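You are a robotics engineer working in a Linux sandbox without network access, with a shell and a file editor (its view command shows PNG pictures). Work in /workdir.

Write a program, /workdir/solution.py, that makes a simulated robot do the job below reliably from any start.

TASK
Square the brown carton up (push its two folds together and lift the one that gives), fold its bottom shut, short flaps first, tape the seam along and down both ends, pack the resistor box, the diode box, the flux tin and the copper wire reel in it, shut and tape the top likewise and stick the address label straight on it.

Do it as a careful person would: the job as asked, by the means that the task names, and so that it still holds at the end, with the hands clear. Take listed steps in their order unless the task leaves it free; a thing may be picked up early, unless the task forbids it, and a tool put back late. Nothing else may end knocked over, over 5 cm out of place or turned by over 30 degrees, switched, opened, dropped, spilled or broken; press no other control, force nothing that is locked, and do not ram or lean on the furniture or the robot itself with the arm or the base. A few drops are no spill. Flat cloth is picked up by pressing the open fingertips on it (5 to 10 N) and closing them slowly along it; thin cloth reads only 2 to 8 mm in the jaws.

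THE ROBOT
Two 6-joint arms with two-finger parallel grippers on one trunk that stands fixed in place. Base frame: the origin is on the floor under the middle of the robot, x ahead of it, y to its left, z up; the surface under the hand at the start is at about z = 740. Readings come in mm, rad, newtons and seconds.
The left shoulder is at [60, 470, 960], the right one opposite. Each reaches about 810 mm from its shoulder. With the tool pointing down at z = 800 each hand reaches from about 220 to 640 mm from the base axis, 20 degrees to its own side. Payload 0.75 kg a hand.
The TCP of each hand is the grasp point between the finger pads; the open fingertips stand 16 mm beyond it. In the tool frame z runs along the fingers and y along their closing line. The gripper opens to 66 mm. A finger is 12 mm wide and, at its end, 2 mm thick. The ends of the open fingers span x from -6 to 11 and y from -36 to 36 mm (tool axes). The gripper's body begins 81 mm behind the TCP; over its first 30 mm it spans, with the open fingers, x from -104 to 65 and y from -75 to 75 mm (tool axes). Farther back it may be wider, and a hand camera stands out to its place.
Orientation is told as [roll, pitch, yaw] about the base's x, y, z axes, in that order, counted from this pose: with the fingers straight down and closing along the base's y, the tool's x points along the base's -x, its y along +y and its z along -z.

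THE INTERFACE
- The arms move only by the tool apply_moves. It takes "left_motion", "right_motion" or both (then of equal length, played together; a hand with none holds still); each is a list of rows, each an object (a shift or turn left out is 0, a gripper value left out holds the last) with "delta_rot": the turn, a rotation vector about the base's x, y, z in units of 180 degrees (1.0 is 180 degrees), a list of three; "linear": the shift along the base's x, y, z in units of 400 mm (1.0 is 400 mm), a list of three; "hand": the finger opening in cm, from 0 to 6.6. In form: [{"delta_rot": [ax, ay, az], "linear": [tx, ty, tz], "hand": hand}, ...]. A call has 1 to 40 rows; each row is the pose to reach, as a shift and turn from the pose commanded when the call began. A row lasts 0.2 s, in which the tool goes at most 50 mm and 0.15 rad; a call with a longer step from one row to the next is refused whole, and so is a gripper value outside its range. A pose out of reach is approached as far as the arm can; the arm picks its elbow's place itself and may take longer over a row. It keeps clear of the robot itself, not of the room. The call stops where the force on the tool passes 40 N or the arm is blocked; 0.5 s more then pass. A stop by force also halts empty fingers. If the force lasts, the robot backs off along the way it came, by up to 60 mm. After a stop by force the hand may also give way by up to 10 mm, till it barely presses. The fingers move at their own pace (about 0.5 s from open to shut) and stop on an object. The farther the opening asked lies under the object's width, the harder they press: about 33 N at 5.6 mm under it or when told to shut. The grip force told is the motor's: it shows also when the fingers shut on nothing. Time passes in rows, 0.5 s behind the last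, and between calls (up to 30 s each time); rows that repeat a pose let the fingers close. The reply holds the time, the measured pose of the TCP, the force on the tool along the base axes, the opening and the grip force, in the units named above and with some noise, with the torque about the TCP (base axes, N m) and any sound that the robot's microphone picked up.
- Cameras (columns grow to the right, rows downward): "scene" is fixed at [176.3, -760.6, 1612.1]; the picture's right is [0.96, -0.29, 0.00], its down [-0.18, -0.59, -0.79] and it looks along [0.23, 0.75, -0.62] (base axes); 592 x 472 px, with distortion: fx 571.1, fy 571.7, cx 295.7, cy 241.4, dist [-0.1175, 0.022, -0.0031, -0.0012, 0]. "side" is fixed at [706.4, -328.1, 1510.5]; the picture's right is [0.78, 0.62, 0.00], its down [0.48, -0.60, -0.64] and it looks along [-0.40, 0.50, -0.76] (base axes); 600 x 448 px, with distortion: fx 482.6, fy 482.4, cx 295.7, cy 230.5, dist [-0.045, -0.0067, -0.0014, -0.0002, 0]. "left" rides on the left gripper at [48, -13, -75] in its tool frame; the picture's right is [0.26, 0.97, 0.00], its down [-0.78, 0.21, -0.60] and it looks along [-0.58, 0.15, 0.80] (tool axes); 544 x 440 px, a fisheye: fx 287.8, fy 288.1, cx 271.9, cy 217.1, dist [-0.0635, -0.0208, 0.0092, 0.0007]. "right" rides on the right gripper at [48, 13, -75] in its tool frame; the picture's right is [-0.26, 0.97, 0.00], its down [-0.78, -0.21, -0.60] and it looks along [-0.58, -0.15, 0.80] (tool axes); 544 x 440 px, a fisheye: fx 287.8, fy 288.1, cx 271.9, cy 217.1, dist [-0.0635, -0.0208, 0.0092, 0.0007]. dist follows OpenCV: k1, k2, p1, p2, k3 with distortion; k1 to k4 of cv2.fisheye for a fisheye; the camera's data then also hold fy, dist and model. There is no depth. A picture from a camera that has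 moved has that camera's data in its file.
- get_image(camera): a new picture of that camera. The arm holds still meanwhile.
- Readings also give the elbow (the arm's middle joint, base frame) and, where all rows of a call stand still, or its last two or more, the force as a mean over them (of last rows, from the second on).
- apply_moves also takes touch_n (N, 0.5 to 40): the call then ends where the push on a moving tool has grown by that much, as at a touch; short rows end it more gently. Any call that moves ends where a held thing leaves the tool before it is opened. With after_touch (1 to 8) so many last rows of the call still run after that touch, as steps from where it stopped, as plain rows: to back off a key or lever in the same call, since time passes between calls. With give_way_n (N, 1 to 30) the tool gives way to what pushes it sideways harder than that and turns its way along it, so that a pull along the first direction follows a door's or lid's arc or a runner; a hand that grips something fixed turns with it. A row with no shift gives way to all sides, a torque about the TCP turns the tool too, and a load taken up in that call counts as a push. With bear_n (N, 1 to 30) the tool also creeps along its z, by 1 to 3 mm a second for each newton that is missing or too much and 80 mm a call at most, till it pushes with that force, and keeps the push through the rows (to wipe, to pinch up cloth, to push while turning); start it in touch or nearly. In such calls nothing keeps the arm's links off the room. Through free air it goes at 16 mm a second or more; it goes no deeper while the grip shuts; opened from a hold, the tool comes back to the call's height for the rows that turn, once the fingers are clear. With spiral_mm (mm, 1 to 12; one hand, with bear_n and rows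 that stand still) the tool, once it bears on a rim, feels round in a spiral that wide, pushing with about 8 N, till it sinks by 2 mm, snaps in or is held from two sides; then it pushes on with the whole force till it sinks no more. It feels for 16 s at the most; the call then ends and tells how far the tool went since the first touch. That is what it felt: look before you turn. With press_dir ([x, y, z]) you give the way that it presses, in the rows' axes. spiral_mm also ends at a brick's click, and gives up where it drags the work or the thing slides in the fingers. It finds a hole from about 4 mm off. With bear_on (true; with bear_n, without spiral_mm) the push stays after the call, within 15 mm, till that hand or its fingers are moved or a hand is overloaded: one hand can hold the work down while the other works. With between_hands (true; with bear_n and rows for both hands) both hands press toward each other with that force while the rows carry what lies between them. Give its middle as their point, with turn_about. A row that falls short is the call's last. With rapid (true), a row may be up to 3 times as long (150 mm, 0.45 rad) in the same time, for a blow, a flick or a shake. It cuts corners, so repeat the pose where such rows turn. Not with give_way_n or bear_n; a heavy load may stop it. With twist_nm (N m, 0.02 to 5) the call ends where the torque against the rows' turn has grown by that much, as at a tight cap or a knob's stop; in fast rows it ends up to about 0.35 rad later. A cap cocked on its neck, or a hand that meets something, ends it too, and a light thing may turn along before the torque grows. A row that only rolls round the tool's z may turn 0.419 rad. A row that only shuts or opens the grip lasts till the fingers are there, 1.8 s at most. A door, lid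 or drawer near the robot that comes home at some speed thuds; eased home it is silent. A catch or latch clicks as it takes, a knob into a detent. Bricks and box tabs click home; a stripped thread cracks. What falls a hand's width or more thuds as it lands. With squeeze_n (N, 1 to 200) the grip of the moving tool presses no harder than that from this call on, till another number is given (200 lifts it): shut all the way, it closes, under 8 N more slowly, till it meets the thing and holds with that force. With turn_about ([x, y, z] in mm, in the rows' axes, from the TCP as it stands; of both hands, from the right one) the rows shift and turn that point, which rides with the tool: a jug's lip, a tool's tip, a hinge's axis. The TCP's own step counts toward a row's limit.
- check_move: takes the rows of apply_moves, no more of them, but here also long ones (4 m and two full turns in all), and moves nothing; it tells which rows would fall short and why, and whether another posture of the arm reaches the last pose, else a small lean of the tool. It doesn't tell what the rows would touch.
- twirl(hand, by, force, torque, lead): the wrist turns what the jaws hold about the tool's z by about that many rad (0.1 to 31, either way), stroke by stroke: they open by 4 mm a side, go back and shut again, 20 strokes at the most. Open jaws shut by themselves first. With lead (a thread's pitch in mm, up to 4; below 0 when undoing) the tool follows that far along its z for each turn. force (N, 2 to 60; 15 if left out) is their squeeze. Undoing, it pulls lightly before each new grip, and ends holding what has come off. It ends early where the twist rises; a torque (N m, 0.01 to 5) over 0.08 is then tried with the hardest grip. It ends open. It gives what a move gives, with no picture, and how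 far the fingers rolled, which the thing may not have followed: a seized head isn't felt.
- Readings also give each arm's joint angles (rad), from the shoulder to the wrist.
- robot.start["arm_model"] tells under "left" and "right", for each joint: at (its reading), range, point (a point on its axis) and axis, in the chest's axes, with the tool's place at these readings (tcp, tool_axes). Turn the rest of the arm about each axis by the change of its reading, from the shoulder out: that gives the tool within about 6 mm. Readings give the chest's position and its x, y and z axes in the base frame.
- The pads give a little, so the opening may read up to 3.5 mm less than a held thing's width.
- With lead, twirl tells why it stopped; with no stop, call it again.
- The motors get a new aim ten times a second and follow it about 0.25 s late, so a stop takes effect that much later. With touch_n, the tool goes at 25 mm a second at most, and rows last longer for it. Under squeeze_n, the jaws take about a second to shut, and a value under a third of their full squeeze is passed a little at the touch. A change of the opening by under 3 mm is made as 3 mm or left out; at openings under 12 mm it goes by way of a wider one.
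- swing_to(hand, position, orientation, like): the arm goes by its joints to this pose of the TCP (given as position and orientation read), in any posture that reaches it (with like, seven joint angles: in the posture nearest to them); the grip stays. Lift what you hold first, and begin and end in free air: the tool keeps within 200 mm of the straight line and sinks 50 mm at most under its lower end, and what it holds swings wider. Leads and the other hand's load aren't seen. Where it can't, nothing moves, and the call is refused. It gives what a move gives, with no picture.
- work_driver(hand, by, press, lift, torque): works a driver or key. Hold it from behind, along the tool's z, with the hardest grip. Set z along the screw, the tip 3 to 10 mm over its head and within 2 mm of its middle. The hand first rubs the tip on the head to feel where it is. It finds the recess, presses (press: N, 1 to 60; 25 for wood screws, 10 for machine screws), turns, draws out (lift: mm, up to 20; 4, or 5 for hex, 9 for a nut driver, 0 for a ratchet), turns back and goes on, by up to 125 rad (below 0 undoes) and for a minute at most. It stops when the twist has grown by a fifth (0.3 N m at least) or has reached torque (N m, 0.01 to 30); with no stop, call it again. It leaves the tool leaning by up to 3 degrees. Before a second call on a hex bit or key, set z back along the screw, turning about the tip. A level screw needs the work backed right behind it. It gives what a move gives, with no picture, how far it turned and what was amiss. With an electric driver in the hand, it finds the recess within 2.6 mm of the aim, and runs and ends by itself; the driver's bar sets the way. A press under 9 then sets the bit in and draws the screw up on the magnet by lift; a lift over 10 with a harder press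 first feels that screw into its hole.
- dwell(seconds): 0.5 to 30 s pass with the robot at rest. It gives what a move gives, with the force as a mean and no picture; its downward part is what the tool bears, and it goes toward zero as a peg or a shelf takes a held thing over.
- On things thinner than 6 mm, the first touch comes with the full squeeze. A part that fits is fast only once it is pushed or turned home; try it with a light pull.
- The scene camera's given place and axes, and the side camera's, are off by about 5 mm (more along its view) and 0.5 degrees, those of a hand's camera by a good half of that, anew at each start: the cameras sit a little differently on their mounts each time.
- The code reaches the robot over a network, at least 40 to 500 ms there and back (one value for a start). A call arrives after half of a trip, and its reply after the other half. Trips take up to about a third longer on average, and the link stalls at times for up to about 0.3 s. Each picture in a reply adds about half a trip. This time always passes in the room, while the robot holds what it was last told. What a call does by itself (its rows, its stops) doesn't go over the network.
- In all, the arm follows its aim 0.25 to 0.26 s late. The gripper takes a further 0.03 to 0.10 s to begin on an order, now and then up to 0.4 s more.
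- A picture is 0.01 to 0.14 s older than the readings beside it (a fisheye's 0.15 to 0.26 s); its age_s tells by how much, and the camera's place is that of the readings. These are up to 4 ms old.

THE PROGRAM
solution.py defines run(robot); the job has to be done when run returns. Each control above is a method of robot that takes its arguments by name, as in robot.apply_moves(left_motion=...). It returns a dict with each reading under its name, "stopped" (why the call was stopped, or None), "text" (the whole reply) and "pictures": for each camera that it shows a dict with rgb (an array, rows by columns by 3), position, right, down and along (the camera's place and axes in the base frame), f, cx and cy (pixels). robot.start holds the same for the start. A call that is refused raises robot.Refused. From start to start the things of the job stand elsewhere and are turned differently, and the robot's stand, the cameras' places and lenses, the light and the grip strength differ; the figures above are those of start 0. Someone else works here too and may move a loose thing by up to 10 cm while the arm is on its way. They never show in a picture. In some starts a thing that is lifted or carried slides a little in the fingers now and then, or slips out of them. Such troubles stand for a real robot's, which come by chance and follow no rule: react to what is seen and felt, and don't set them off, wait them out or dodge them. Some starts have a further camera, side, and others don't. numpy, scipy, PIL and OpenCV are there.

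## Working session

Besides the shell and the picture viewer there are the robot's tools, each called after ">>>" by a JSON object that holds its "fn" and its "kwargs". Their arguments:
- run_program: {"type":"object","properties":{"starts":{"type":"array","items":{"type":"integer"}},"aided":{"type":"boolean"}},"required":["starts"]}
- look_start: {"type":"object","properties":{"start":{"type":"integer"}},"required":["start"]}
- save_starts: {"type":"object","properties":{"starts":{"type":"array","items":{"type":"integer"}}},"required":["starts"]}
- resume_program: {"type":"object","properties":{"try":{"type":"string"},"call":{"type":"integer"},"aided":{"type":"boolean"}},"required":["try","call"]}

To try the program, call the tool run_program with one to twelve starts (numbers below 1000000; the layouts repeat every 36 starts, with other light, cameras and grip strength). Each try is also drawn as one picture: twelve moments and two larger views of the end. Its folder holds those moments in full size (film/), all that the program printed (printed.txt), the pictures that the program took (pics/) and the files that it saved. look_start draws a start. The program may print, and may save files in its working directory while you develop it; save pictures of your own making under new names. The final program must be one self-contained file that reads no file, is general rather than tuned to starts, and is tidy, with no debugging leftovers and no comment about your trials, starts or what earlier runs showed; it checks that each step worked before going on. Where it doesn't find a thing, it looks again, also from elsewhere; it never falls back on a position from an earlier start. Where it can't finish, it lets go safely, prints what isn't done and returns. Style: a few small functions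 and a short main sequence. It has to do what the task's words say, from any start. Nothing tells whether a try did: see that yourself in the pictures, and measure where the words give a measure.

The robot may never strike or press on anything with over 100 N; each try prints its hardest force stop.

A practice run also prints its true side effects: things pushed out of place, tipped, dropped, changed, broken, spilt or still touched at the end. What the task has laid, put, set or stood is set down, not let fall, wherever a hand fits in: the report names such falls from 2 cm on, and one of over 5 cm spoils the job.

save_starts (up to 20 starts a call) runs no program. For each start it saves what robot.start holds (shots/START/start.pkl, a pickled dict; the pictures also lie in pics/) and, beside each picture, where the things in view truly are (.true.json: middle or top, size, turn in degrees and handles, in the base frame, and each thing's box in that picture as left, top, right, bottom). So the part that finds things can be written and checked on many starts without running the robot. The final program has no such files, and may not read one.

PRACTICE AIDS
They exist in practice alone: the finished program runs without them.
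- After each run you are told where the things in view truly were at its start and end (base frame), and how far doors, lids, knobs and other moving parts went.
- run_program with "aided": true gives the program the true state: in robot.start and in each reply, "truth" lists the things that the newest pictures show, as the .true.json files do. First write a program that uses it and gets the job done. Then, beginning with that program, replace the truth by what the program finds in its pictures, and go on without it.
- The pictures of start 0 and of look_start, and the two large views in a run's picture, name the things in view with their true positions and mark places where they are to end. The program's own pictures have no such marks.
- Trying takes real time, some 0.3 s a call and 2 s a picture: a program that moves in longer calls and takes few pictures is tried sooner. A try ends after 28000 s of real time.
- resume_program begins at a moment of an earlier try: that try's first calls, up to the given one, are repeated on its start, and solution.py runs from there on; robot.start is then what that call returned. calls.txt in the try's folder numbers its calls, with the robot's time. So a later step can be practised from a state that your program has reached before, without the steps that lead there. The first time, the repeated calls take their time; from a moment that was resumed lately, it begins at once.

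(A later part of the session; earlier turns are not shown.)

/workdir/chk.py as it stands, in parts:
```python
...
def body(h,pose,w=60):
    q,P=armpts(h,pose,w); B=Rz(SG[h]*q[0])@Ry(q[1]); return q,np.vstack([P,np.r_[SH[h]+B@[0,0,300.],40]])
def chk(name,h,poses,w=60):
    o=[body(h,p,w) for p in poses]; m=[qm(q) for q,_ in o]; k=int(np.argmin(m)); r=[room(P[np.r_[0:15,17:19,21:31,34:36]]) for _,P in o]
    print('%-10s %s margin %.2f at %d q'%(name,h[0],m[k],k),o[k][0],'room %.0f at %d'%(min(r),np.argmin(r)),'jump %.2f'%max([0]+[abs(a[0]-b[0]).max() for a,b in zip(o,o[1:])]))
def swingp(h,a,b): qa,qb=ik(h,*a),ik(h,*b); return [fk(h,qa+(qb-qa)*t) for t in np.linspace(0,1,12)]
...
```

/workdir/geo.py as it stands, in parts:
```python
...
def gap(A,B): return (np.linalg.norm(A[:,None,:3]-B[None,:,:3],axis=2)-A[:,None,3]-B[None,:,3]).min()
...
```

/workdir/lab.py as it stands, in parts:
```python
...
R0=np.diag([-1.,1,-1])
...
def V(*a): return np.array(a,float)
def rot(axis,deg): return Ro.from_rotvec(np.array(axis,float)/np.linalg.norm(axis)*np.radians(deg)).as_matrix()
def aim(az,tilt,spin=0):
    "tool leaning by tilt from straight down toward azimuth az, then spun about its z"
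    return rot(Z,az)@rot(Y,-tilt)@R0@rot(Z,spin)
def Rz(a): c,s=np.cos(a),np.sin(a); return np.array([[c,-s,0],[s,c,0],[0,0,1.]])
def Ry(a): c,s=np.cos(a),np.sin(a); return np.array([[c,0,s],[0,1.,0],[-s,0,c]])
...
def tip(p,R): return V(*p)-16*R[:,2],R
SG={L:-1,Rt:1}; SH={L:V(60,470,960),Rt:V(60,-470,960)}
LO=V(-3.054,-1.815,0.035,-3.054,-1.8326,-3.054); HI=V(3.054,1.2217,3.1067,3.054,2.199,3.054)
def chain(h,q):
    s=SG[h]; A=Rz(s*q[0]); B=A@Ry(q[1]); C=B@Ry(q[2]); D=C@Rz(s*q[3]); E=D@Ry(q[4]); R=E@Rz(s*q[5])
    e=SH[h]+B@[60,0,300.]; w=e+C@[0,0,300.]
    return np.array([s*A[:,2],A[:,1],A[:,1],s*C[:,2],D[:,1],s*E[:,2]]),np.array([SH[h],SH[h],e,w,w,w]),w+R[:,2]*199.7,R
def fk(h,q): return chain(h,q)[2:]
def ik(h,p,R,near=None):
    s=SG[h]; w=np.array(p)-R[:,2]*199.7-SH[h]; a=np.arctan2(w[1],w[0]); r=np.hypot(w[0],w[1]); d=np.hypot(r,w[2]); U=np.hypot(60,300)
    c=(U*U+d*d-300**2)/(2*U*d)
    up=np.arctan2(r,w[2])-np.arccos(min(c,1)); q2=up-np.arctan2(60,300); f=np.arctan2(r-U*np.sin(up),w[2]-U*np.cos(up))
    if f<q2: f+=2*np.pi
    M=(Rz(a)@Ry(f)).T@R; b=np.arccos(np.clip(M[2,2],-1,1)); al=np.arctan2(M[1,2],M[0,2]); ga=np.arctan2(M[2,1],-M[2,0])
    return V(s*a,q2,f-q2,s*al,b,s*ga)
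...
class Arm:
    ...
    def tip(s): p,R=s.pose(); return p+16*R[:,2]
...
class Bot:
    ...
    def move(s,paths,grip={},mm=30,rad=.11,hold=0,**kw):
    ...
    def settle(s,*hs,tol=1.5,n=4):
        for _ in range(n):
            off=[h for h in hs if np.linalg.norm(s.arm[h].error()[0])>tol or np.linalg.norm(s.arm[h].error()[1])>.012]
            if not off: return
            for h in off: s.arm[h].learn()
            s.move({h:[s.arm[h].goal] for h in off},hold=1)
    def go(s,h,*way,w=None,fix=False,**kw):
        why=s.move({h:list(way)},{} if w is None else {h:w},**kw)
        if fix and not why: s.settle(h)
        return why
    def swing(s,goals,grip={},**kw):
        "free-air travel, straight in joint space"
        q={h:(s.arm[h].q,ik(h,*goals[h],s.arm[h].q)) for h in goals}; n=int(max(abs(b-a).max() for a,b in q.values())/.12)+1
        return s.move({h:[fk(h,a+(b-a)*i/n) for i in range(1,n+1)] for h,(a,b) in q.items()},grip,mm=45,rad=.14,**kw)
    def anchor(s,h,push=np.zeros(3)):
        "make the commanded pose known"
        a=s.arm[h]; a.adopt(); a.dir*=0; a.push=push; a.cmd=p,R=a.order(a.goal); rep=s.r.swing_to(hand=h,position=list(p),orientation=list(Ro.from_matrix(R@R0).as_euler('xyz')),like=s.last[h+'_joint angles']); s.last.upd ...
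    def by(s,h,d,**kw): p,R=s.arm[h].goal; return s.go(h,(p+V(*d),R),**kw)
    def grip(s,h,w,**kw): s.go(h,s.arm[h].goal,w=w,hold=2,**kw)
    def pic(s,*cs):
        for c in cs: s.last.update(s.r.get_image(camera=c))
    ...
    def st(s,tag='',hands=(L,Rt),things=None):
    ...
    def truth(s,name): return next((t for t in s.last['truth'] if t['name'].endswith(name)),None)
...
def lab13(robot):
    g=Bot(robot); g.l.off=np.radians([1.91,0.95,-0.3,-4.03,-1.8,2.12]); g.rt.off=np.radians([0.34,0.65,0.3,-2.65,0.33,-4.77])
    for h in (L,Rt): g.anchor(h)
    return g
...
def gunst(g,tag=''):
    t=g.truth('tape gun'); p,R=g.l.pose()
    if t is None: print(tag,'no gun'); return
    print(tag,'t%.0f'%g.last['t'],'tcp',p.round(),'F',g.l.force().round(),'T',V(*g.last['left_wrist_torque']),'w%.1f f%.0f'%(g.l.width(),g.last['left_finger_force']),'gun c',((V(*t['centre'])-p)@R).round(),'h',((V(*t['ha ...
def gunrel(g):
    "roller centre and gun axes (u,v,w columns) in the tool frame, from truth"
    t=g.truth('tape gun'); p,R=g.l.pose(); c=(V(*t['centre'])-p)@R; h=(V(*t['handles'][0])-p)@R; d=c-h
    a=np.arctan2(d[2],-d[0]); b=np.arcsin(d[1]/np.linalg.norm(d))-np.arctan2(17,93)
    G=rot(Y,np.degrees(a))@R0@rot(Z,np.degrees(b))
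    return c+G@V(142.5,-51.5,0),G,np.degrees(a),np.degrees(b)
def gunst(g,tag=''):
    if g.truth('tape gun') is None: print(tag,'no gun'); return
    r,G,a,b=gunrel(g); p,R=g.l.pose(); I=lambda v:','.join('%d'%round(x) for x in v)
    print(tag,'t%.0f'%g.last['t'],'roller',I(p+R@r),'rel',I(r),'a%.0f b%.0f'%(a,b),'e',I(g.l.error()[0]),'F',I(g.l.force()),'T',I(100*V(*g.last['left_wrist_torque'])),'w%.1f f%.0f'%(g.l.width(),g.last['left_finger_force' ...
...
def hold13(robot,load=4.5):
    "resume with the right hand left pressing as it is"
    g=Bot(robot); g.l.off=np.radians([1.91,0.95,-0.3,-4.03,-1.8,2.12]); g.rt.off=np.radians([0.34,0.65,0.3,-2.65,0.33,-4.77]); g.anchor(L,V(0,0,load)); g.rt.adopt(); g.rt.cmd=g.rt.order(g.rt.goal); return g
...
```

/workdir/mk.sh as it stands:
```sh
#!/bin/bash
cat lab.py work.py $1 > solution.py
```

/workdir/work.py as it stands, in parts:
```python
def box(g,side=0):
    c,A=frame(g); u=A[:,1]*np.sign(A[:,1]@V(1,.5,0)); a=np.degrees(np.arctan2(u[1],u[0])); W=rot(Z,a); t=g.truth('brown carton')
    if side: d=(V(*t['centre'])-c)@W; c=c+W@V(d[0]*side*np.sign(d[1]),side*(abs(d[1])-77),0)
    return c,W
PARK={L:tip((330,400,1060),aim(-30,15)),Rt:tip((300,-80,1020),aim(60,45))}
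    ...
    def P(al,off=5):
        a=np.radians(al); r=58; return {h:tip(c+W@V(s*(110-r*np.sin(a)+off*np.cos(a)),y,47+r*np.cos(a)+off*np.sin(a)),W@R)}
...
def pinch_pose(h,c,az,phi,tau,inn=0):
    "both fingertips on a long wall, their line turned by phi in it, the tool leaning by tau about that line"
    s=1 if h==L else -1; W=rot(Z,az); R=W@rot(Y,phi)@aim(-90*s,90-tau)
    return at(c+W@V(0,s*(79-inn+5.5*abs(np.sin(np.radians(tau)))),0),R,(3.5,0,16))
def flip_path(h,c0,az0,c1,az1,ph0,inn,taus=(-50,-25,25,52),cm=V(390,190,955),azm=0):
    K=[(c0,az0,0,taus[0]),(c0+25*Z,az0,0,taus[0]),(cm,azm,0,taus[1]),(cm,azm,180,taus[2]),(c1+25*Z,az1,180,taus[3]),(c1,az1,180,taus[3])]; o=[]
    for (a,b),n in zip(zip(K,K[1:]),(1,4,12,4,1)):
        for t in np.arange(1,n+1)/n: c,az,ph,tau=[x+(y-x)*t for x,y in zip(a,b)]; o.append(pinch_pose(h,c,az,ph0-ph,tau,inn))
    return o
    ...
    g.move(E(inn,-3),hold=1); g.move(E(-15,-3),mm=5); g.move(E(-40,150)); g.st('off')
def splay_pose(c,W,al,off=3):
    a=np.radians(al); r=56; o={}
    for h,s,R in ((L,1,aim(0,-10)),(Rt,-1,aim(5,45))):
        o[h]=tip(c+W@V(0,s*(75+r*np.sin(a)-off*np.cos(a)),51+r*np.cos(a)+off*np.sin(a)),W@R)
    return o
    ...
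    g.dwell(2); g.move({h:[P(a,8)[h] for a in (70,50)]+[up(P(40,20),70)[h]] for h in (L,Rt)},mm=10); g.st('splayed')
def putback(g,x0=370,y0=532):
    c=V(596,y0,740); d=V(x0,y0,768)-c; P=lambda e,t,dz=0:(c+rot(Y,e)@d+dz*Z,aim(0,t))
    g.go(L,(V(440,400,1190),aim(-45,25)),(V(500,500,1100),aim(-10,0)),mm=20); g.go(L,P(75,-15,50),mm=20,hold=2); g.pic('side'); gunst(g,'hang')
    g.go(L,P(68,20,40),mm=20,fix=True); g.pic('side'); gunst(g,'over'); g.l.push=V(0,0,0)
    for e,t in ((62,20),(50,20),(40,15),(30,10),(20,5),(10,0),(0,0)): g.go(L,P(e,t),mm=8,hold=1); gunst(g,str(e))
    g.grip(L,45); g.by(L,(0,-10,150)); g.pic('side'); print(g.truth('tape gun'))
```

>>> {"fn": "resume_program", "kwargs": {"try": "064_start13", "call": 257, "aided": true}}

```text
start 13: the program ran to its end; ended at 563 s after 106 calls; force stops 0; side effects: none; picture: runs/067_start13/film.png
truly, at the start (base frame, mm): resistor box middle [296.0, 14.0, 755.0], turned 74.0 degrees; brown carton inside top [395.0, 345.0, 818.0], turned -90.0 degrees; diode box middle [450.0, 29.0, 754.0], turned 63.0 degrees; flux tin middle [406.0, -80.0, 753.0], turned -90.0 degrees; copper wire reel middle [320.0, -96.0, 756.0], turned -90.0 degrees; address label middle [545.0, -25.0, 815.0], turned -90.0 degrees; brown carton left bottom flap middle [355.0, 380.0, 748.0], turned to 0.0 degrees (shut 90.0, open 0.0); brown carton front bottom flap middle [351.0, 345.0, 742.0], turned to 0.0 degrees (shut 90.0, open 0.0); brown carton left wall middle [440.0, 380.0, 748.0], turned to 2.0 degrees (shut 90.0, open 0.0); brown carton back bottom flap middle [351.0, 195.0, 751.0], turned to 0.0 degrees (shut 90.0, open 0.0); brown carton right bottom flap middle [355.0, 160.0, 744.0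], turned to -0.0 degrees (shut 90.0, open 0.0); red tape gun middle [443.0, 550.0, 769.0], turned 0.0 degrees; brown carton left top flap middle [525.0, 380.0, 748.0], turned to 0.0 degrees (shut 90.0, open 0.0); black banana plug middle [329.0, -191.0, 746.0], turned 90.0 degrees; brown carton front top flap middle [529.0, 345.0, 742.0], turned to 0.0 degrees (shut 90.0, open 0.0); brown carton back wall middle [440.0, 195.0, 751.0], turned to 178.0 degrees (shut 90.0, open 0.0)
truly, at the end (base frame, mm): brown carton middle [428.0, 180.0, 866.0], turned 0.0 degrees; resistor box middle [296.0, 14.0, 755.0], turned 74.0 degrees; brown carton inside top [428.0, 256.0, 911.0], turned 0.0 degrees; diode box middle [450.0, 29.0, 754.0], turned 63.0 degrees; flux tin middle [406.0, -80.0, 753.0], turned -90.0 degrees; copper wire reel middle [320.0, -96.0, 756.0], turned -90.0 degrees; address label middle [545.0, -25.0, 815.0], turned -90.0 degrees; brown carton back wall middle [434.0, 333.0, 866.0], turned to 92.2 degrees (shut 90.0, open 0.0); brown carton back bottom flap middle [434.0, 295.0, 917.0], turned to 89.5 degrees (shut 90.0, open 0.0); brown carton front bottom flap middle [428.0, 218.0, 917.0], turned to 90.3 degrees (shut 90.0, open 0.0); brown carton left bottom flap middle [357.0, 255.0, 910.0], turned to 94.6 degrees (shut 90.0, open 0.0); brown carton right bottom flap middle [504.0, 258.0, 911.0], turned to 93.6 degrees (shut 90.0, open 0.0); brown carton back top flap middle [434.0, 332.0, 778.0], turned to 1.6 degrees (shut 90.0, open 0.0); brown carton front top flap middle [428.0, 179.0, 778.0], turned to -0.7 degrees (shut 90.0, open 0.0); brown carton left wall middle [319.0, 257.0, 866.0], turned to 87.8 degrees (shut 90.0, open 0.0);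 brown carton right wall middle [543.0, 256.0, 866.0], turned to 87.8 degrees (shut 90.0, open 0.0)
truly, parts that move: brown carton left bottom flap turns from 90 (shut) to 0 (open) degrees: 0 at the start, 0 to 95 on the way, 94.6 at the end; brown carton front bottom flap turns from 90 (shut) to 0 (open) degrees: 0 at the start, 0 to 90.4 on the way, 90.3 at the end; brown carton left wall turns from 90 (shut) to 0 (open) degrees: 2 at the start, 2 to 87.8 on the way, 87.8 at the end; brown carton back bottom flap turns from 90 (shut) to 0 (open) degrees: 0 at the start, 0 to 90 on the way, 89.5 at the end; brown carton right bottom flap turns from 90 (shut) to 0 (open) degrees: -0 at the start, -0 to 93.8 on the way, 93.6 at the end; brown carton left top flap turns from 90 (shut) to 0 (open) degrees: 0 at the start, 0 to 0 on the way, 0 at the end; brown carton front top flap turns from 90 (shut) to 0 (open) degrees: 0 at the start, -1.7 to 9.3 on the way, -0.7 at the end; brown carton back wall turns from 90 (shut) to 0 (open) degrees: 178 at the start, 92.2 to 178 on the way, 92.2 at the end
180 -13 50 [[-1.0, -4.0, -1.0], [-5.0, 4.0, 6.0]] [(879.0, 86)] [889.0]
180 -18 50 [[-2.0, -5.0, 1.0], [-8.0, 3.0, -1.0]] [(866.0, 90)] [867.0]
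90 0 40 [[-4.0, -5.0, 0.0], [-6.0, 4.0, -1.0]] [(886.0, 90)] [887.0]
UNREACH right [420.02 126.28 881.  ] [ 0.78  1.23  0.76  1.8   1.11 -0.48]
UNREACH right [420.02 130.03 881.  ] [ 0.78  1.24  0.73  1.79  1.1  -0.46]
UNREACH right [420.02 133.78 881.  ] [ 0.78  1.26  0.7   1.79  1.09 -0.44]
TEXT right hand out of reach, approached as far as the arm can: row 4 (row 4: joint 2 at its end (1 is at the shoulder); short by 6.0 mm and 0.0 rad)
STOP right hand out of reach, approached as far as the arm can: row 4 (row 4: joint 2 at its end (1 is at the shoulder); short by 6.0 mm and 0.0 rad)
90 15 40 [[-1.0, -5.0, -2.0], [-8.0, 4.0, -4.0]] [(891.0, 90)] [891.0]
TEXT right hand out of reach, approached as far as the arm can: row 4 (row 4: joint 2 at its end (1 is at the shoulder); short by 4.0 mm and 0.0 rad)
STOP right hand out of reach, approached as far as the arm can: row 4 (row 4: joint 2 at its end (1 is at the shoulder); short by 4.0 mm and 0.0 rad)
0 8 50 [[-6.0, -7.0, -6.0], [6.0, 1.0, 14.0]] [(872.0, 83)] [891.0]
0 13 50 [[-2.0, -6.0, -5.0], [1.0, 3.0, 12.0]] [(869.0, 81)] [894.0]
0 18 50 [[0.0, -5.0, 1.0], [-10.0, 4.0, -0.0]] [(866.0, 89)] [868.0]
0 18 0 [[1.0, -5.0, 0.0], [-10.0, 4.0, -5.0]] [(866.0, 90)] [866.0]
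0 30 50 [[-1.0, -5.0, -1.0], [-8.0, 2.0, -18.0]] [(877.0, 94)] [866.0]
```

```bash
cd /workdir
python3 - <<'E'
s=open('work.py').read(); a=s.index('def flip_path'); b=s.index('def splay_pose'); c=s.index('def putback')
s=s[:a]+'''def one(P): return {h:[p] for h,p in P.items()}
def azof(W): return np.degrees(np.arctan2(W[1,0],W[0,0]))
def steer_pose(c,az,inn,dz=0): return {L:pinch_pose(L,c+dz*Z,az,15,50,inn),Rt:pinch_pose(Rt,c+dz*Z,az,-az,50,inn)}
def squeeze(g,az,F): g.l.push=rot(Z,az)@V(0,-F,0); g.rt.push=-g.l.push
def steer(g,c,W,to,az1):
    az=azof(W); c=c+10*Z; to=V(*to,c[2])
    g.swing(steer_pose(c,az,-35,90),{L:66,Rt:66}); g.move(one(steer_pose(c,az,-20))); g.settle(L,Rt); squeeze(g,az,3); g.move(one(steer_pose(c,az,1)),mm=5)
    g.move({h:[steer_pose(c+(to-c)*t,az+(az1-az)*t,1)[h] for t in (.33,.67,1)] for h in (L,Rt)},mm=10,rad=.05,hold=1); g.st('steered')
    squeeze(g,0,0); g.move(one(steer_pose(to,az1,-25)),mm=8)
def tip_path(h,c,az,to,inn=3):
    K=[(c,az,0),(c+20*Z,az,0),(V(*to,925),0,25),(V(*to,925),0,70),(V(*to,895),0,90),(V(*to,872),0,90)]; o=[]
    for a,b in zip(K,K[1:]):
        for t in (.33,.67,1): p,az,ph=[x+(y-x)*t for x,y in zip(a,b)]; o.append(pinch_pose(h,p,az,ph,np.interp(ph,(0,90),(5,0)),inn))
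    return o
def tipover(g,c,W,to=(410,200)):
    az=azof(W); c=c+W@V(-20,0,14); P=lambda inn:{h:pinch_pose(h,c,az,0,5,inn) for h in (L,Rt)}
    g.move(one(P(-25)),{L:50,Rt:50}); g.move(one(P(-12))); g.settle(L,Rt); squeeze(g,az,8); g.move(one(P(3)),mm=4,hold=2); g.st('pinch')
    way={h:tip_path(h,c,az,to) for h in (L,Rt)}
    for a,b in ((0,3),(3,9),(9,12),(12,15)): g.move({h:w[a:b] for h,w in way.items()},mm=8,rad=.06,hold=1); g.st('f%d'%b)
    squeeze(g,0,0); E=lambda inn,z,tau=0:{h:[pinch_pose(h,V(*to,z),0,90,tau,inn)] for h in (L,Rt)}
    g.move(E(-15,872),mm=4); g.move(E(-45,990)); g.st('off')
def right_path(c,yaw,to,az,lean=30):
    T=aim(180,lean); G=V(0,77,98); W=rot(Z,yaw)@rot(Y,-90); pre=[tip(c+W@(G-d*T[:,2]),W@T) for d in (75,0)]; way=[]
    for phi,f,k in ((0,0,0),(20,.1,0),(40,.3,.1),(60,.6,.4),(75,.85,.7),(90,1,1)):
        t=np.radians(phi); q=c*(1-f)+V(*to,0)*f; q[2]=740+114*np.cos(t)+55*np.sin(t)+15; W=rot(Z,yaw*(1-k)+az*k)@rot(Y,phi-90); way.append(tip(q+W@G,W@T))
    return pre,way,tip(q+W@G-17*Z,W@T)
def upright(g,c,yaw,to,az):
    pre,way,end=right_path(c,yaw,to,az)
    g.swing({Rt:PARK[Rt],L:PARK[L]},{L:60}); g.swing({L:(pre[0][0]+V(-10,0,70),pre[0][1])}); g.go(L,pre[0],fix=True); g.go(L,pre[1],mm=12,fix=True); g.grip(L,0); g.st('grip',(L,))
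    g.go(L,*way,mm=15); g.settle(L); g.st('up',(L,)); g.go(L,end,mm=5,rad=.05,hold=1); g.st('set',(L,)); g.grip(L,40); g.by(L,(0,0,80))
'''+s[b:c]+'''def lay_pose(rel,e,t,dz=0,spot=V(596,499,740)):
    G=rot(Y,e); return spot+dz*Z+G@(V(-11,0,29)-rel[1].T@rel[0]),aim(0,t)
def putback(g):
    g.pic('side'); rel=gunrel(g); t0=rel[2]-72; P=lambda e,dz=0:lay_pose(rel,e,t0*e/72,dz)
    g.go(L,(V(440,400,1190),aim(-45,35)),P(72,130),P(72,25),mm=20,fix=True); g.pic('side'); gunst(g,'over'); rel=gunrel(g); g.l.push=V(0,0,1)
    for e in (72,60,45,30,15,0): g.go(L,P(e),mm=8,hold=1); gunst(g,str(e))
    g.l.push=V(0,0,0); g.grip(L,45); g.by(L,(0,-10,150)); g.pic('side'); print(g.truth('tape gun'))
'''
open('work.py','w').write(s)
E
cat > t3.py <<'E'
from chk import *
for h in (L,Rt):
    S=[steer_pose(V(375,190,876),31,-35,90),steer_pose(V(375,190,876),31,1),steer_pose(V(385,195,876),15,1),steer_pose(V(400,200,876),0,1)]
    chk('steer',h,[s[h] for s in S]); chk('sw',h,swingp(h,PARK[h],S[0][h]))
    chk('tip',h,[S[-1][h]]+[pinch_pose(h,V(380,200,880),0,0,5,i) for i in (-25,3)]+tip_path(h,V(380,200,880),0,(410,200))+[pinch_pose(h,V(410,200,990),0,90,0,-45)])
    chk('sw',h,swingp(h,PARK[h],pinch_pose(h,V(410,200,990),0,90,0,-45)))
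for lean in (10,20,30,40):
    pre,way,end=right_path(V(396,200,854),0,(380,185),31,lean); chk('up%d'%lean,L,pre+way+[end]); print(body(L,pre[0])[1][30].round(),pre[0][0]); chk('sw',L,swingp(L,PARK[L],(pre[0][0]+V(-10,0,70),pre[0][1])))
G=rot(Y,120)@R0; rel=(G@V(235,-33,0),G,120); chk('lay',L,[(V(440,400,1190),aim(-45,35)),lay_pose(rel,72,48,130)]+[lay_pose(rel,e,e*48/72) for e in (72,45,20,0)],22); print(lay_pose(rel,0,0)[0])
E
python3 t3.py
```

```text
steer      l margin 0.53 at 1 q [ 0.29 -0.03  2.45  1.18  0.68 -1.59] room 112 at 0 jump 0.38
sw         l margin 0.73 at 11 q [ 0.18 -0.34  2.38  0.85  0.95 -1.22] room 106 at 0 jump 0.08
tip        l margin 0.29 at 2 q [-0.07  0.56  2.2   1.48  1.51 -2.77] room 50 at 17 jump 1.00
sw         l margin 0.50 at 11 q [-0.19  0.37  2.06  1.42  1.7  -0.87] room 60 at 11 jump 0.12
steer      r margin 0.33 at 3 q [ 0.93  0.89  0.87  0.54  0.86 -0.89] room 132 at 1 jump 0.58
sw         r margin 0.32 at 0 q [ 1.01 -0.13  2.02  0.07  0.47 -0.09] room 222 at 11 jump 0.15
tip        r margin 0.20 at 17 q [ 0.82  1.03  1.24  2.17  0.98 -0.89] room 50 at 17 jump 1.64
sw         r margin 0.32 at 0 q [ 1.01 -0.13  2.02  0.07  0.47 -0.09] room 168 at 11 jump 0.18
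up10       l margin 0.45 at 2 q [ 1.44  0.44  2.66 -1.69  1.39 -0.04] room -81 at 1 jump 0.75
[ 12. 277. 904.  40.] [208.38 277.   869.8 ]
sw         l margin 0.45 at 11 q [ 1.86  0.1   2.66 -1.24  1.52 -0.37] room 2 at 11 jump 0.15
up20       l margin 0.43 at 0 q [ 1.75  0.19  2.68 -1.3   1.28 -0.27] room -54 at 1 jump 0.82
[ 25. 277. 953.  40.] [212.49 277.   885.12]
sw         l margin 0.47 at 11 q [ 1.8  -0.13  2.64 -1.18  1.42 -0.62] room 41 at 11 jump 0.15
up30       l margin 0.43 at 0 q [ 1.64 -0.04  2.68 -1.24  1.15 -0.56] room -26 at 1 jump 0.95
[ 46. 277. 999.  40.] [219.19 277.   899.5 ]
sw         l margin 0.52 at 11 q [ 1.69 -0.31  2.59 -1.09  1.32 -0.89] room 33 at 8 jump 0.14
up40       l margin 0.47 at 1 q [ 1.21  0.02  2.64 -1.49  0.8  -0.65] room 2 at 1 jump 1.02
[  75.  277. 1041.   40.] [228.29 277.   912.49]
sw         l margin 0.60 at 11 q [ 1.54 -0.42  2.51 -0.95  1.23 -1.18] room 7 at 11 jump 0.12
lay        l margin 0.14 at 2 q [-0.18  0.06  1.99  0.48  0.29 -0.59] room 26 at 1 jump 0.74
[350. 532. 769.]
```

```bash
cd /workdir; sed -i 's/T=aim(180,lean); G=V(0,77,98)/T=aim(180,lean,180); G=V(0,77,98)/; s/t0=rel\[2\]-72; P=lambda e,dz=0:lay_pose(rel,e,t0\*e\/72,dz)/t0=rel[2]-78; P=lambda e,dz=0:lay_pose(rel,e,t0*(e\/78)**1.5,dz)/; s/P(72,130),P(72,25)/P(78,100),P(78,25)/; s/for e in (72,60,45,30,15,0)/for e in (78,65,50,35,20,10,0)/' work.py; sed -i 's/g.move(one(P(-25)),{L:50,Rt:50})/g.swing(P(-30),{L:50,Rt:50})/' work.py; sed -i 's/lay_pose(rel,72,48,130)\]+\[lay_pose(rel,e,e\*48\/72) for e in (72,45,20,0)\]/lay_pose(rel,78,42,100)]+[lay_pose(rel,e,(e\/78)**1.5*42) for e in (78,60,45,20,0)]/' t3.py; python3 t3.py | tail -14
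cat > e27.py <<'E'
def run(robot):
    g=hold13(robot); g.anchor(Rt); putback(g); g.swing({L:PARK[L]}); steer(g,V(362,196,866),rot(Z,31.8),(400,200),0); g.pic('side'); tipover(g,*box(g)); g.pic('side'); upright(g,V(396,200,854),0,(380,185),31); g.swing(PARK); g.pic('side')
E
./mk.sh e27.py
```

```text
up10       l margin -0.07 at 1 q [ 1.44  0.52  2.64 -1.71  1.4  -3.12] room -21 at 0 jump 6.22
[ 12. 277. 904.  40.] [208.38 277.   869.8 ]
sw         l margin 0.28 at 11 q [ 1.86  0.1   2.66 -1.24  1.52  2.77] room 49 at 11 jump 0.28
up20       l margin 0.06 at 1 q [ 1.39  0.33  2.67 -1.7   1.2   2.99] room 12 at 0 jump 0.82
[ 25. 277. 953.  40.] [212.49 277.   885.12]
sw         l margin 0.47 at 11 q [ 1.8  -0.13  2.64 -1.18  1.42  2.52] room 59 at 5 jump 0.26
up30       l margin 0.28 at 1 q [ 1.31  0.16  2.67 -1.64  1.    2.77] room 43 at 0 jump 0.95
[ 46. 277. 999.  40.] [219.19 277.   899.5 ]
sw         l margin 0.52 at 11 q [ 1.69 -0.31  2.59 -1.09  1.32  2.25] room 33 at 8 jump 0.24
up40       l margin 0.47 at 1 q [ 1.21  0.02  2.64 -1.49  0.8   2.49] room 67 at 0 jump 1.02
[  75.  277. 1041.   40.] [228.29 277.   912.49]
sw         l margin 0.60 at 11 q [ 1.54 -0.42  2.51 -0.95  1.23  1.96] room 7 at 11 jump 0.21
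lay        l margin 0.32 at 2 q [-0.16  0.16  1.8   0.24  0.47 -0.33] room 26 at 1 jump 0.65
[350. 532. 769.]
```

```bash
cd /workdir; sed -i 's/lean=30):/lean=32):/; s/pre\[0\]\[0\]+V(-10,0,70)/pre[0][0]+V(0,0,25)/; s/for d in (75,0)\]; way=\[\]$/for d in (65,0)]; way=[]/; s/g.swing({Rt:PARK\[Rt\],L:PARK\[L\]},{L:60}); g.swing/g.swing({Rt:PARK[Rt],L:tip((300,340,1010),aim(-20,40,90))},{L:60}); g.swing/' work.py; cat > t3.py <<'E'
from chk import *
pre,way,end=right_path(V(396,200,854),0,(380,185),31); A=tip((300,340,1010),aim(-20,40,90)); B=(pre[0][0]+25*Z,pre[0][1]); print(ik(L,*A),ik(L,*B))
for s in (90,180,-90):
  A=tip((300,340,1010),aim(-20,40,s)); S=swingp(L,pinch_pose(L,V(410,200,990),0,90,0,-45),A)+swingp(L,A,B); chk('sw',L,S); print(ik(L,*A),min(gap(body(L,p)[1],np.array([[x,y,z,10] for x in range(280,460,20) for y in (130,200,270) for z in (900,958)])) for p in S))
E
python3 t3.py
```

```text
[ 0.65 -0.74  2.47 -0.28  0.76 -1.14] [ 1.57 -0.16  2.65 -1.21  1.14  2.41]
sw         l margin 0.46 at 23 q [ 1.57 -0.16  2.65 -1.21  1.14  2.41] room 0 at 14 jump 0.32
[ 0.65 -0.74  2.47 -0.28  0.76 -1.14] 1.7314229129544927
sw         l margin 0.34 at 11 q [ 0.65 -0.74  2.47 -0.28  0.76 -2.71] room 0 at 14 jump 0.47
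[ 0.65 -0.74  2.47 -0.28  0.76 -2.71] 11.105533225174295
sw         l margin 0.46 at 23 q [ 1.57 -0.16  2.65 -1.21  1.14  2.41] room 0 at 14 jump 0.26
[ 0.65 -0.74  2.47 -0.28  0.76  2.  ] -4.518016865092886
```

```bash
cd /workdir; cat >> lab.py <<'E'
HAND=np.array([(-8,y,-91,22) for y in(-60,-30,0,30,60)]+[(x,y,-91,16) for y in(-62,62) for x in (-25,12)]+[(55,0,-85,24),(30,0,-95,20),(-95,0,-118,32),(-55,0,-118,18),(0,0,-130,35),(0,0,-165,35)]+[(x,k*y,z,r) for k in (-1,1) for x,y,z,r in ((3,32,12,6),(3,35,-5,9),(0,39,-28,15),(0,41,-55,24))],float)
def spheres(h,q,extra=np.zeros((0,4))):
    a,o,p,R=chain(h,q); H=np.vstack([HAND,extra]); bend=SH[h]+Rz(SG[h]*q[0])@Ry(q[1])@[0,0,300.]
    arm=np.vstack([np.linspace(o[2],o[3],7),np.linspace(SH[h],bend,4)[2:]])
    return np.vstack([np.c_[p+H[:,:3]@R.T,H[:,3]],np.c_[arm,np.full(9,40)]])
ROOM=[(V(500,0,700),np.eye(3),V(250,900,75)),(V(-100,0,700),np.eye(3),V(250,900,140)),(V(0,740,900),np.eye(3),V(900,100,900)),(V(800,300,800),rot(Y,20),V(110,400,300)),(V(550,0,780),np.eye(3),V(110,130,38))]
def clearance(S,boxes,others):
    d=[(np.linalg.norm(np.maximum(abs((S[:,:3]-c)@W)-half,0),axis=1)-S[:,3]).min() for c,W,half in boxes]
    return min(*d,(np.linalg.norm(S[:,None,:3]-others[:,:3],axis=2)-S[:,None,3]-others[:,3]).min())
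def route(h,qa,qb,boxes,others,extra=np.zeros((0,4))):
    def free(q): S=spheres(h,q,extra); return min(clearance(S,boxes,others),S[-3,0]+70,200*min((q-LO).min(),(HI-q).min(),q[4]-.1)+10)
    fa,fb=free(qa),free(qb); rng=np.random.default_rng(0); best=(-1e9,None)
    for k in range(300):
        vias=[np.clip(qa+(qb-qa)*t+rng.normal(size=6)*V(1,1,1,1,1,.5)*(.1+k/500),LO+.1,HI-.1) for t in ((),(.5,),(.2,.8))[min(k,1+k%2)]]; K=[qa,*vias,qb]; worst=0
        for q in np.vstack([np.linspace(a,b,int(abs(b-a).max()/.08)+2) for a,b in zip(K,K[1:])]):
            worst=min(worst,free(q)-min(25,fa-3+40*abs(q-qa).max(),fb-3+40*abs(q-qb).max()))
            if worst<best[0]: break
        if worst>best[0]: best=(worst,K)
        if worst>=0: break
    if best[0]<0 or k>30: print('route',h,k,round(best[0]))
    return best[1]
def travel(g,h,pose,w=None,extra=np.zeros((0,4)),**kw):
    o=L if h==Rt else Rt; K=route(h,g.arm[h].q,ik(h,*pose),ROOM+getattr(g,'boxes',[]),spheres(o,g.arm[o].q),extra)
    Q=np.vstack([np.linspace(a,b,int(abs(b-a).max()/.12)+2)[1:] for a,b in zip(K,K[1:])])
    return g.move({h:[fk(h,q) for q in Q]},{} if w is None else {h:w},mm=45,rad=.14,**kw)
E
python3 - <<'E'
s=open('work.py').read()
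s=s.replace("g.swing({Rt:PARK[Rt],L:tip((300,340,1010),aim(-20,40,90))},{L:60}); g.swing({L:(pre[0][0]+V(0,0,25),pre[0][1])}); g.go(L,pre[0],fix=True)","g.boxes=[(c-36*X,np.eye(3),V(91,80,115))]; travel(g,Rt,PARK[Rt]); travel(g,L,pre[0],60); g.settle(L)")
open('work.py','w').write(s)
E
cat > t3.py <<'E'
from chk import *
import time
c=V(396,200,854); pre,way,end=right_path(c,0,(380,185),31); t=time.time()
print(np.array(route(L,ik(L,*pinch_pose(L,V(410,200,990),0,90,0,-45)),ik(L,*pre[0]),ROOM+[(c-36*X,np.eye(3),V(91,80,115))],spheres(Rt,ik(Rt,*PARK[Rt])))),time.time()-t)
E
python3 t3.py; ./mk.sh e27.py
```

```text
route left 299 -11
[[-0.19  0.37  2.06  1.42  1.7  -0.87]
 [ 0.07 -0.25  2.32  1.1   1.72 -0.07]
 [ 1.33  0.12  2.68 -0.8   1.53  1.82]
 [ 1.57 -0.05  2.67 -1.27  1.09  2.55]] 0.5941944122314453
```

>>> {"fn": "resume_program", "kwargs": {"try": "060_start13", "call": 227, "aided": true}}

```text
start 13: the program ran to its end; ended at 469 s after 57 calls; force stops 1, the hardest at 58 N; side effects: none; picture: runs/068_start13/film.png
truly, at the start (base frame, mm): resistor box middle [296.0, 14.0, 755.0], turned 74.0 degrees; brown carton inside top [395.0, 345.0, 818.0], turned -90.0 degrees; diode box middle [450.0, 29.0, 754.0], turned 63.0 degrees; flux tin middle [406.0, -80.0, 753.0], turned -90.0 degrees; copper wire reel middle [320.0, -96.0, 756.0], turned -90.0 degrees; address label middle [545.0, -25.0, 815.0], turned -90.0 degrees; brown carton left bottom flap middle [355.0, 380.0, 748.0], turned to 0.0 degrees (shut 90.0, open 0.0); brown carton front bottom flap middle [351.0, 345.0, 742.0], turned to 0.0 degrees (shut 90.0, open 0.0); brown carton left wall middle [440.0, 380.0, 748.0], turned to 2.0 degrees (shut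 90.0, open 0.0); brown carton back bottom flap middle [351.0, 195.0, 751.0], turned to 0.0 degrees (shut 90.0, open 0.0); brown carton right bottom flap middle [355.0, 160.0, 744.0], turned to -0.0 degrees (shut 90.0, open 0.0); red tape gun middle [443.0, 550.0, 769.0], turned 0.0 degrees; brown carton left top flap middle [525.0, 380.0, 748.0], turned to 0.0 degrees (shut 90.0, open 0.0); black banana plug middle [329.0, -191.0, 746.0], turned 90.0 degrees; brown carton front top flap middle [529.0, 345.0, 742.0], turned to 0.0 degrees (shut 90.0, open 0.0); brown carton back wall middle [440.0, 195.0, 751.0], turned to 178.0 degrees (shut 90.0, open 0.0)
truly, at the end (base frame, mm): brown carton middle [417.0, 131.0, 866.0], turned 7.0 degrees; resistor box middle [296.0, 14.0, 755.0], turned 74.0 degrees; brown carton inside top [408.0, 207.0, 911.0], turned 7.0 degrees; diode box middle [450.0, 29.0, 754.0], turned 63.0 degrees; flux tin middle [406.0, -80.0, 753.0], turned -90.0 degrees; copper wire reel middle [320.0, -96.0, 756.0], turned -90.0 degrees; address label middle [545.0, -25.0, 815.0], turned -90.0 degrees; brown carton back bottom flap middle [410.0, 246.0, 917.0], turned to 90.1 degrees (shut 90.0, open 0.0); brown carton back wall middle [405.0, 284.0, 866.0], turned to 92.3 degrees (shut 90.0, open 0.0); brown carton left bottom flap middle [338.0, 197.0, 911.0], turned to 94.0 degrees (shut 90.0, open 0.0); brown carton right bottom flap middle [484.0, 217.0, 911.0], turned to 93.3 degrees (shut 90.0, open 0.0); brown carton left wall middle [300.0, 195.0, 866.0], turned to 87.7 degrees (shut 90.0, open 0.0); brown carton front bottom flap middle [413.0, 169.0, 917.0], turned to 90.4 degrees (shut 90.0, open 0.0); black banana plug middle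 [329.0, -191.0, 746.0], turned 90.0 degrees; green banana plug middle [298.0, -224.0, 746.0], turned 90.0 degrees; blue banana plug middle [391.0, -188.0, 746.0], turned 90.0 degrees
truly, parts that move: brown carton left bottom flap turns from 90 (shut) to 0 (open) degrees: 0 at the start, 0 to 95.1 on the way, 94 at the end; brown carton front bottom flap turns from 90 (shut) to 0 (open) degrees: 0 at the start, 0 to 90.5 on the way, 90.4 at the end; brown carton left wall turns from 90 (shut) to 0 (open) degrees: 2 at the start, 2 to 87.8 on the way, 87.7 at the end; brown carton back bottom flap turns from 90 (shut) to 0 (open) degrees: 0 at the start, 0 to 90.1 on the way, 90.1 at the end; brown carton right bottom flap turns from 90 (shut) to 0 (open) degrees: -0 at the start, -0 to 94.1 on the way, 93.3 at the end; brown carton left top flap turns from 90 (shut) to 0 (open) degrees: 0 at the start, 0 to 0 on the way, 0 at the end; brown carton front top flap turns from 90 (shut) to 0 (open) degrees: 0 at the start, -0.4 to 1.1 on the way, -0.4 at the end; brown carton back wall turns from 90 (shut) to 0 (open) degrees: 178 at the start, 92.2 to 178 on the way, 92.3 at the end
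T -28,-32,-3 w22.0 f22
20 t383 roller 583,497,769 rel -202,-31,98 a25 b1 e 3,1,1 F 1,-1,1 T -25,-13,-1 w21.8 f22
10 t385 roller 576,497,770 rel -217,-31,45 a11 b1 e 2,2,1 F 3,0,2 T -22,-15,-7 w21.8 f22
0 t387 roller 570,496,769 rel -220,-33,0 a0 b0 e 1,1,-2 F -1,-1,12 T -7,-1,-9 w21.8 f22
{'name': 'red tape gun', 'centre': [428.0, 547.0, 769.0], 'size': [307.0, 125.0, 58.0], 'yaw': 0.0, 'tilt': 0, 'foot_top_z': [740.0, 798.0], 'handles': [[335.0, 530.0, 769.0]]}
steered t409 |l 404,282,878 e-4,-2,0 F-6,5,0 w66 |r 397,118,874 e3,2,4 F-7,-14,0 w66 | [carton 400,126,866 y1.0 t90] bb90 fb90 lb95 lw87@290,201,866 rb93 rw87@514,204,866
pinch t421 |l 386,284,883 e-5,-5,0 F2,24,3 w50 |r 385,123,886 e-2,3,-3 F-8,-30,6 w51 | [carton 409,130,866 y2.0 t90] bb90 fb90 lb95 lw87@298,203,866 rb93
f3 t423 |l 385,283,903 e-3,-5,1 F4,19,-4 w50 |r 386,122,895 e-3,4,8 F5,-11,-5 w51 | [carton 409,132,875 y3.0 t86] bb90 fb90 lb95 lw87@297,203,881 rb93
f9 t428 |l 422,282,930 e-9,-6,-4 F7,16,5 w49 |r 418,121,933 e-5,3,-6 F0,-14,4 w51 | [carton 432,128,909 y2.0 t90] bb90 bt-1 fb90 lb94 lw87@346,202,980 rb93
f12 t431 |l 426,284,908 e-11,-8,-13 F-2,20,19 w46 |r 421,121,918 e-7,3,-22 F-5,-23,12 w48 | [carton 437,129,905 y5.0 t89] bb90 fb90 lb94 lw87@350,199,979 rb93
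f15 t432 |l 420,283,875 e-6,-7,-3 F-7,19,10 w49 |r 419,120,880 e-5,4,-8 F-6,-25,7 w51 | [carton 426,128,884 y7.0 t90] bb89 fb90 lb94 lw87@310,192,902 rb93 rw87@529,219,864
off t436 |l 414,323,989 e-1,1,1 F-1,-1,-3 w50 |r 416,77,991 e-2,-1,-1 F6,5,-2 w51 | [carton 421,127,866 y9.0 t90] bb89 bt1 fb90 lb94 lw87@301,185,866 rb93 rw87@521,221,866
route left 299 -11
TEXT left hand out of reach, approached as far as the arm can: row 22 (row 22: the arm would meet the robot's body; short by 6.0 mm and 0.052 rad)
TEXT stops so far: 1
STOP stopped in row 23 (left hand): the arm was blocked (arm near the robot's body); the commanded pose is now the measured one
grip t452 |l 297,277,853 e1,-1,1 F1,1,2 w0 | [carton 424,128,866 y8.0 t90] bb89 bt1 fb90 lb94 lw87@305,189,866 rb93
up t461 |l 340,247,915 e0,4,-7 F-4,-1,50 w0 | [carton 425,126,866 y8.0 t90] bb90 fb90 lb94 lw87@306,187,866 rb93 rw87@527,218,866
TEXT stops so far: 2, the hardest at 58 N
STOP stopped in row 2 (left hand): the force on the tool passed its limit at 58 N (the readings are from after the stop); the commanded pose is now the measured one
set t463 |l 341,246,916 e0,0,0 F-1,-1,15 w0 | [carton 425,125,866 y8.0 t90] bb90 fb90 lb94 lw87@306,187,866 rb93 rw87@528,217,866
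```

```bash
cd /workdir; python3 - <<'E'
s=open('lab.py').read(); a=s.index('def route'); b=s.index('def travel')
s=s[:a]+'''def route(h,qa,qb,boxes,others,extra=np.zeros((0,4))):
    base=[(SH[h]-90*Z,np.eye(3),V(100,100,45)),(SH[h],np.eye(3),V(65,65,45))]
    def free(q): S=spheres(h,q,extra); return min(clearance(S,boxes,others),clearance(S[:-2],base,others[:1]),S[-3,0]+70,200*min((q-LO).min(),(HI-q).min(),q[4]-.1)+10)
    def cost(K):
        Q=np.vstack([np.linspace(a,b,int(abs(b-a).max()/.1)+2)[1:] for a,b in zip(K,K[1:])])
        return sum(max(0,min(25,fa-3+30*abs(q-qa).max(),fb-3+30*abs(q-qb).max())-free(q))**2 for q in Q)
    fa,fb=free(qa),free(qb); rng=np.random.default_rng(0); K=np.linspace(qa,qb,5); best=cost(K)
    for k in range(400):
        if best<4: break
        T=K.copy(); T[1:4]=np.clip(K[1:4]+np.outer(rng.integers(0,2,3),rng.normal(size=6))*rng.choice((.05,.15,.4)),LO+.1,HI-.1); c=cost(T)
        if c<best: K,best=T,c
    if k>50: print('route',h,k,round(best),round(fa),round(fb))
    return K
'''+s[b:]
open('lab.py','w').write(s)
s=open('work.py').read()
s=s.replace("lean=32):","lean=42):").replace("g.swing(P(-30),{L:50,Rt:50})","g.swing(P(-30),{L:66,Rt:0})")
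open('work.py','w').write(s)
E
python3 t3.py; sed -n 240,252p runs/068_start13/calls.txt;  head -5 runs/068_start13/printed.txt; cat > e28.py <<'E'
def run(robot):
    g=lab13(robot); g.pic('side'); tipover(g,*box(g)); g.pic('side'); upright(g,V(396,200,854),0,(380,185),31); g.swing(PARK); g.pic('side')
E
./mk.sh e28.py
```

```text
route left 399 1010 42 18
[[-0.19  0.37  2.06  1.42  1.7  -0.87]
 [ 0.17 -0.85  1.13  0.13  1.67 -0.21]
 [ 0.46 -0.81  1.33 -0.89  0.7   0.33]
 [ 0.59 -0.61  0.93 -1.16  0.63  1.18]
 [ 1.42 -0.21  2.63 -1.11  0.96  2.21]] 3.8967204093933105
240 387.4 s apply_moves
241 388.7 s apply_moves
242 390.6 s apply_moves
243 390.7 s get_image
244 393.1 s apply_moves
245 397.1 s apply_moves
246 398.7 s apply_moves
247 399.7 s apply_moves
248 400.8 s apply_moves
249 401.9 s apply_moves
250 403.1 s apply_moves
251 404.8 s apply_moves
252 409.3 s apply_moves
over t371 roller 618,508,785 rel 126,-34,196 a124 b-1 e 0,0,0 F 1,1,-1 T -17,19,-2 w21.8 f22
78 t373 roller 619,493,754 rel 126,-35,196 a123 b-1 e 2,0,4 F 1,1,2 T -16,16,-5 w21.8 f22
65 t375 roller 587,489,755 rel 70,-39,222 a108 b-1 e 1,1,-3 F 5,1,2 T -30,-39,5 w22.0 f22
50 t378 roller 595,485,761 rel -53,-43,223 a76 b-3 e 1,2,0 F 4,1,1 T -29,-37,0 w22.1 f22
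35 t380 roller 591,492,765 rel -148,-35,171 a48 b-0 e 3,3,3 F 2,-1,1 T -28,-32,-3 w22.0 f22
```

```bash
cd /workdir; cat > t3.py <<'E'
from chk import *
import itertools
c=V(396,200,854); B=ROOM+[(c-36*X,np.eye(3),V(91,80,115))]; O=spheres(Rt,ik(Rt,*PARK[Rt])); h=L
base=[(SH[h]-90*Z,np.eye(3),V(100,100,45)),(SH[h],np.eye(3),V(65,65,45))]
def free(q): S=spheres(h,q); return min(clearance(S,B,O),clearance(S[:-2],base,O[:1]),S[-3,0]+90,200*min((q-LO).min(),(HI-q).min(),q[4]-.1)+10)
def sc(P): Q=[ik(L,*p) for p in P]; return min(free(q) for a,b in zip(Q,Q[1:]) for q in np.linspace(a,b,14))
for lean in (32,42):
  pre,way,end=right_path(c,0,(380,185),31,lean); A=pinch_pose(L,V(410,200,1020),0,90,0,-70); print(lean,[round(free(ik(L,*p))) for p in [A,pre[0]]],pre[0][0],ik(L,*pre[0]))
  r=sorted([(round(sc([A,tip((x,y,z),aim(az,t)),pre[0]])),x,y,z,az,t) for x in (200,250,300) for y in (150,220,290) for z in (1000,1060,1120) for az in (-40,0) for t in (10,40)],reverse=True); print(r[:5])
E
python3 t3.py
```

```text
32 [35, 21] [229.31 277.   896.92] [ 1.57 -0.05  2.67 -1.27  1.09  2.55]
[(13, 200, 220, 1120, -40, 10), (11, 200, 150, 1120, 0, 10), (11, 200, 150, 1120, -40, 10), (10, 250, 290, 1000, -40, 10), (9, 300, 290, 1060, -40, 40)]
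42 [35, 18] [237.81 277.   908.2 ] [ 1.42 -0.21  2.63 -1.11  0.96  2.21]
[(10, 200, 150, 1120, -40, 10), (8, 250, 290, 1000, -40, 10), (8, 200, 220, 1120, -40, 10), (4, 300, 290, 1060, -40, 40), (4, 250, 220, 1120, 0, 40)]
```

```bash
cd /workdir; python3 - <<'E'
s=open('work.py').read(); a=s.index('def right_path'); b=s.index('def splay_pose')
s=s[:a]+'''def right_path(c,yaw,to,az,beta=10,pitch=15):
    T0=rot(Z,beta)@np.array([Y,Z,X]).T; T=T0@rot(X,pitch); G=V(-96,0,112); W=rot(Z,yaw)
    pre=[tip(c+W@(G+V(0,0,6)-d*rot(Z,beta)@X),W@T) for d in (65,0)]; way=[]
    for phi,f,k in ((0,0,0),(20,.15,0),(40,.4,.1),(60,.7,.4),(75,.9,.7),(90,1,1)):
        t=np.radians(phi); q=c*(1-f)+V(to[0],to[1],0)*f; q[2]=740+114*np.cos(t)+55*np.sin(t)+15; W=rot(Z,yaw*(1-k)+az*k)@rot(Y,phi)
        way.append(tip(q+W@(G+V(0,0,6*(1-f))),W@T0@rot(X,pitch*(1-k))))
    return pre,way,tip(q+W@G-17*Z,W@T0)
VIA=tip((290,250,1090),aim(-10,30,-90))
def upright(g,c,yaw,to,az):
    pre,way,end=right_path(c,yaw,to,az)
    g.swing({Rt:PARK[Rt],L:VIA},{L:60}); g.swing({L:(pre[0][0]+V(0,0,40),pre[0][1])}); g.go(L,pre[0],fix=True); g.go(L,pre[1],mm=12,fix=True); g.grip(L,0); g.st('grip',(L,))
    g.go(L,*way,mm=15); g.settle(L); g.st('up',(L,)); g.go(L,end,mm=5,rad=.05,hold=1); g.st('set',(L,)); g.grip(L,40); g.by(L,(0,0,80))
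'''+s[b:]
s=s.replace("g.move(E(-45,990))","g.move(E(-60,1030))")
open('work.py','w').write(s)
E
cat > t3.py <<'E'
from chk import *
import itertools
c=V(396,200,854); B=ROOM+[(c-36*X,np.eye(3),V(91,80,115))]; O=spheres(Rt,ik(Rt,*PARK[Rt])); h=L
base=[(SH[h]-90*Z,np.eye(3),V(100,100,45)),(SH[h],np.eye(3),V(65,65,45))]
def free(q,B=B): S=spheres(h,q); return min(clearance(S,B,O),clearance(S[:-2],base,O[:1]),S[-3,0]+90,200*min((q-LO).min(),(HI-q).min(),q[4]-.1)+10)
def sc(P,B=B): Q=[ik(L,*p) for p in P]; return [round(min(free(q,B) for q in np.linspace(a,b,14))) for a,b in zip(Q,Q[1:])]
for beta in (0,10,20):
  pre,way,end=right_path(c,0,(380,185),31,beta); A=pinch_pose(L,V(410,200,1030),0,90,0,-60); print(sc([A,VIA,(pre[0][0]+40*Z,pre[0][1]),pre[0]]),sc(pre+way+[end],ROOM)); chk('up',L,pre+way+[end])
E
python3 t3.py; ./mk.sh e28.py;  sed -n 252,256p runs/068_start13/calls.txt
```

```text
[11, 27, 40] [80, 84, 90, 90, 125, 155, 129, 112]
up         l margin 0.73 at 1 q [ 1.45  0.06  2.38 -1.49  1.3   0.84] room 87 at 0 jump 0.63
[11, 26, 39] [80, 85, 100, 121, 129, 146, 129, 112]
up         l margin 0.63 at 8 q [ 0.54  0.59  1.24 -0.08  1.47 -0.48] room 87 at 0 jump 0.57
[11, 24, 36] [80, 88, 99, 110, 120, 101, 99, 99]
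up         l margin 0.45 at 7 q [ 0.57  0.71  0.99 -0.16  1.75 -0.46] room 87 at 0 jump 0.53
252 409.3 s apply_moves
253 410.7 s apply_moves
254 410.9 s get_image
255 414.3 s apply_moves
256 415.1 s apply_moves
```

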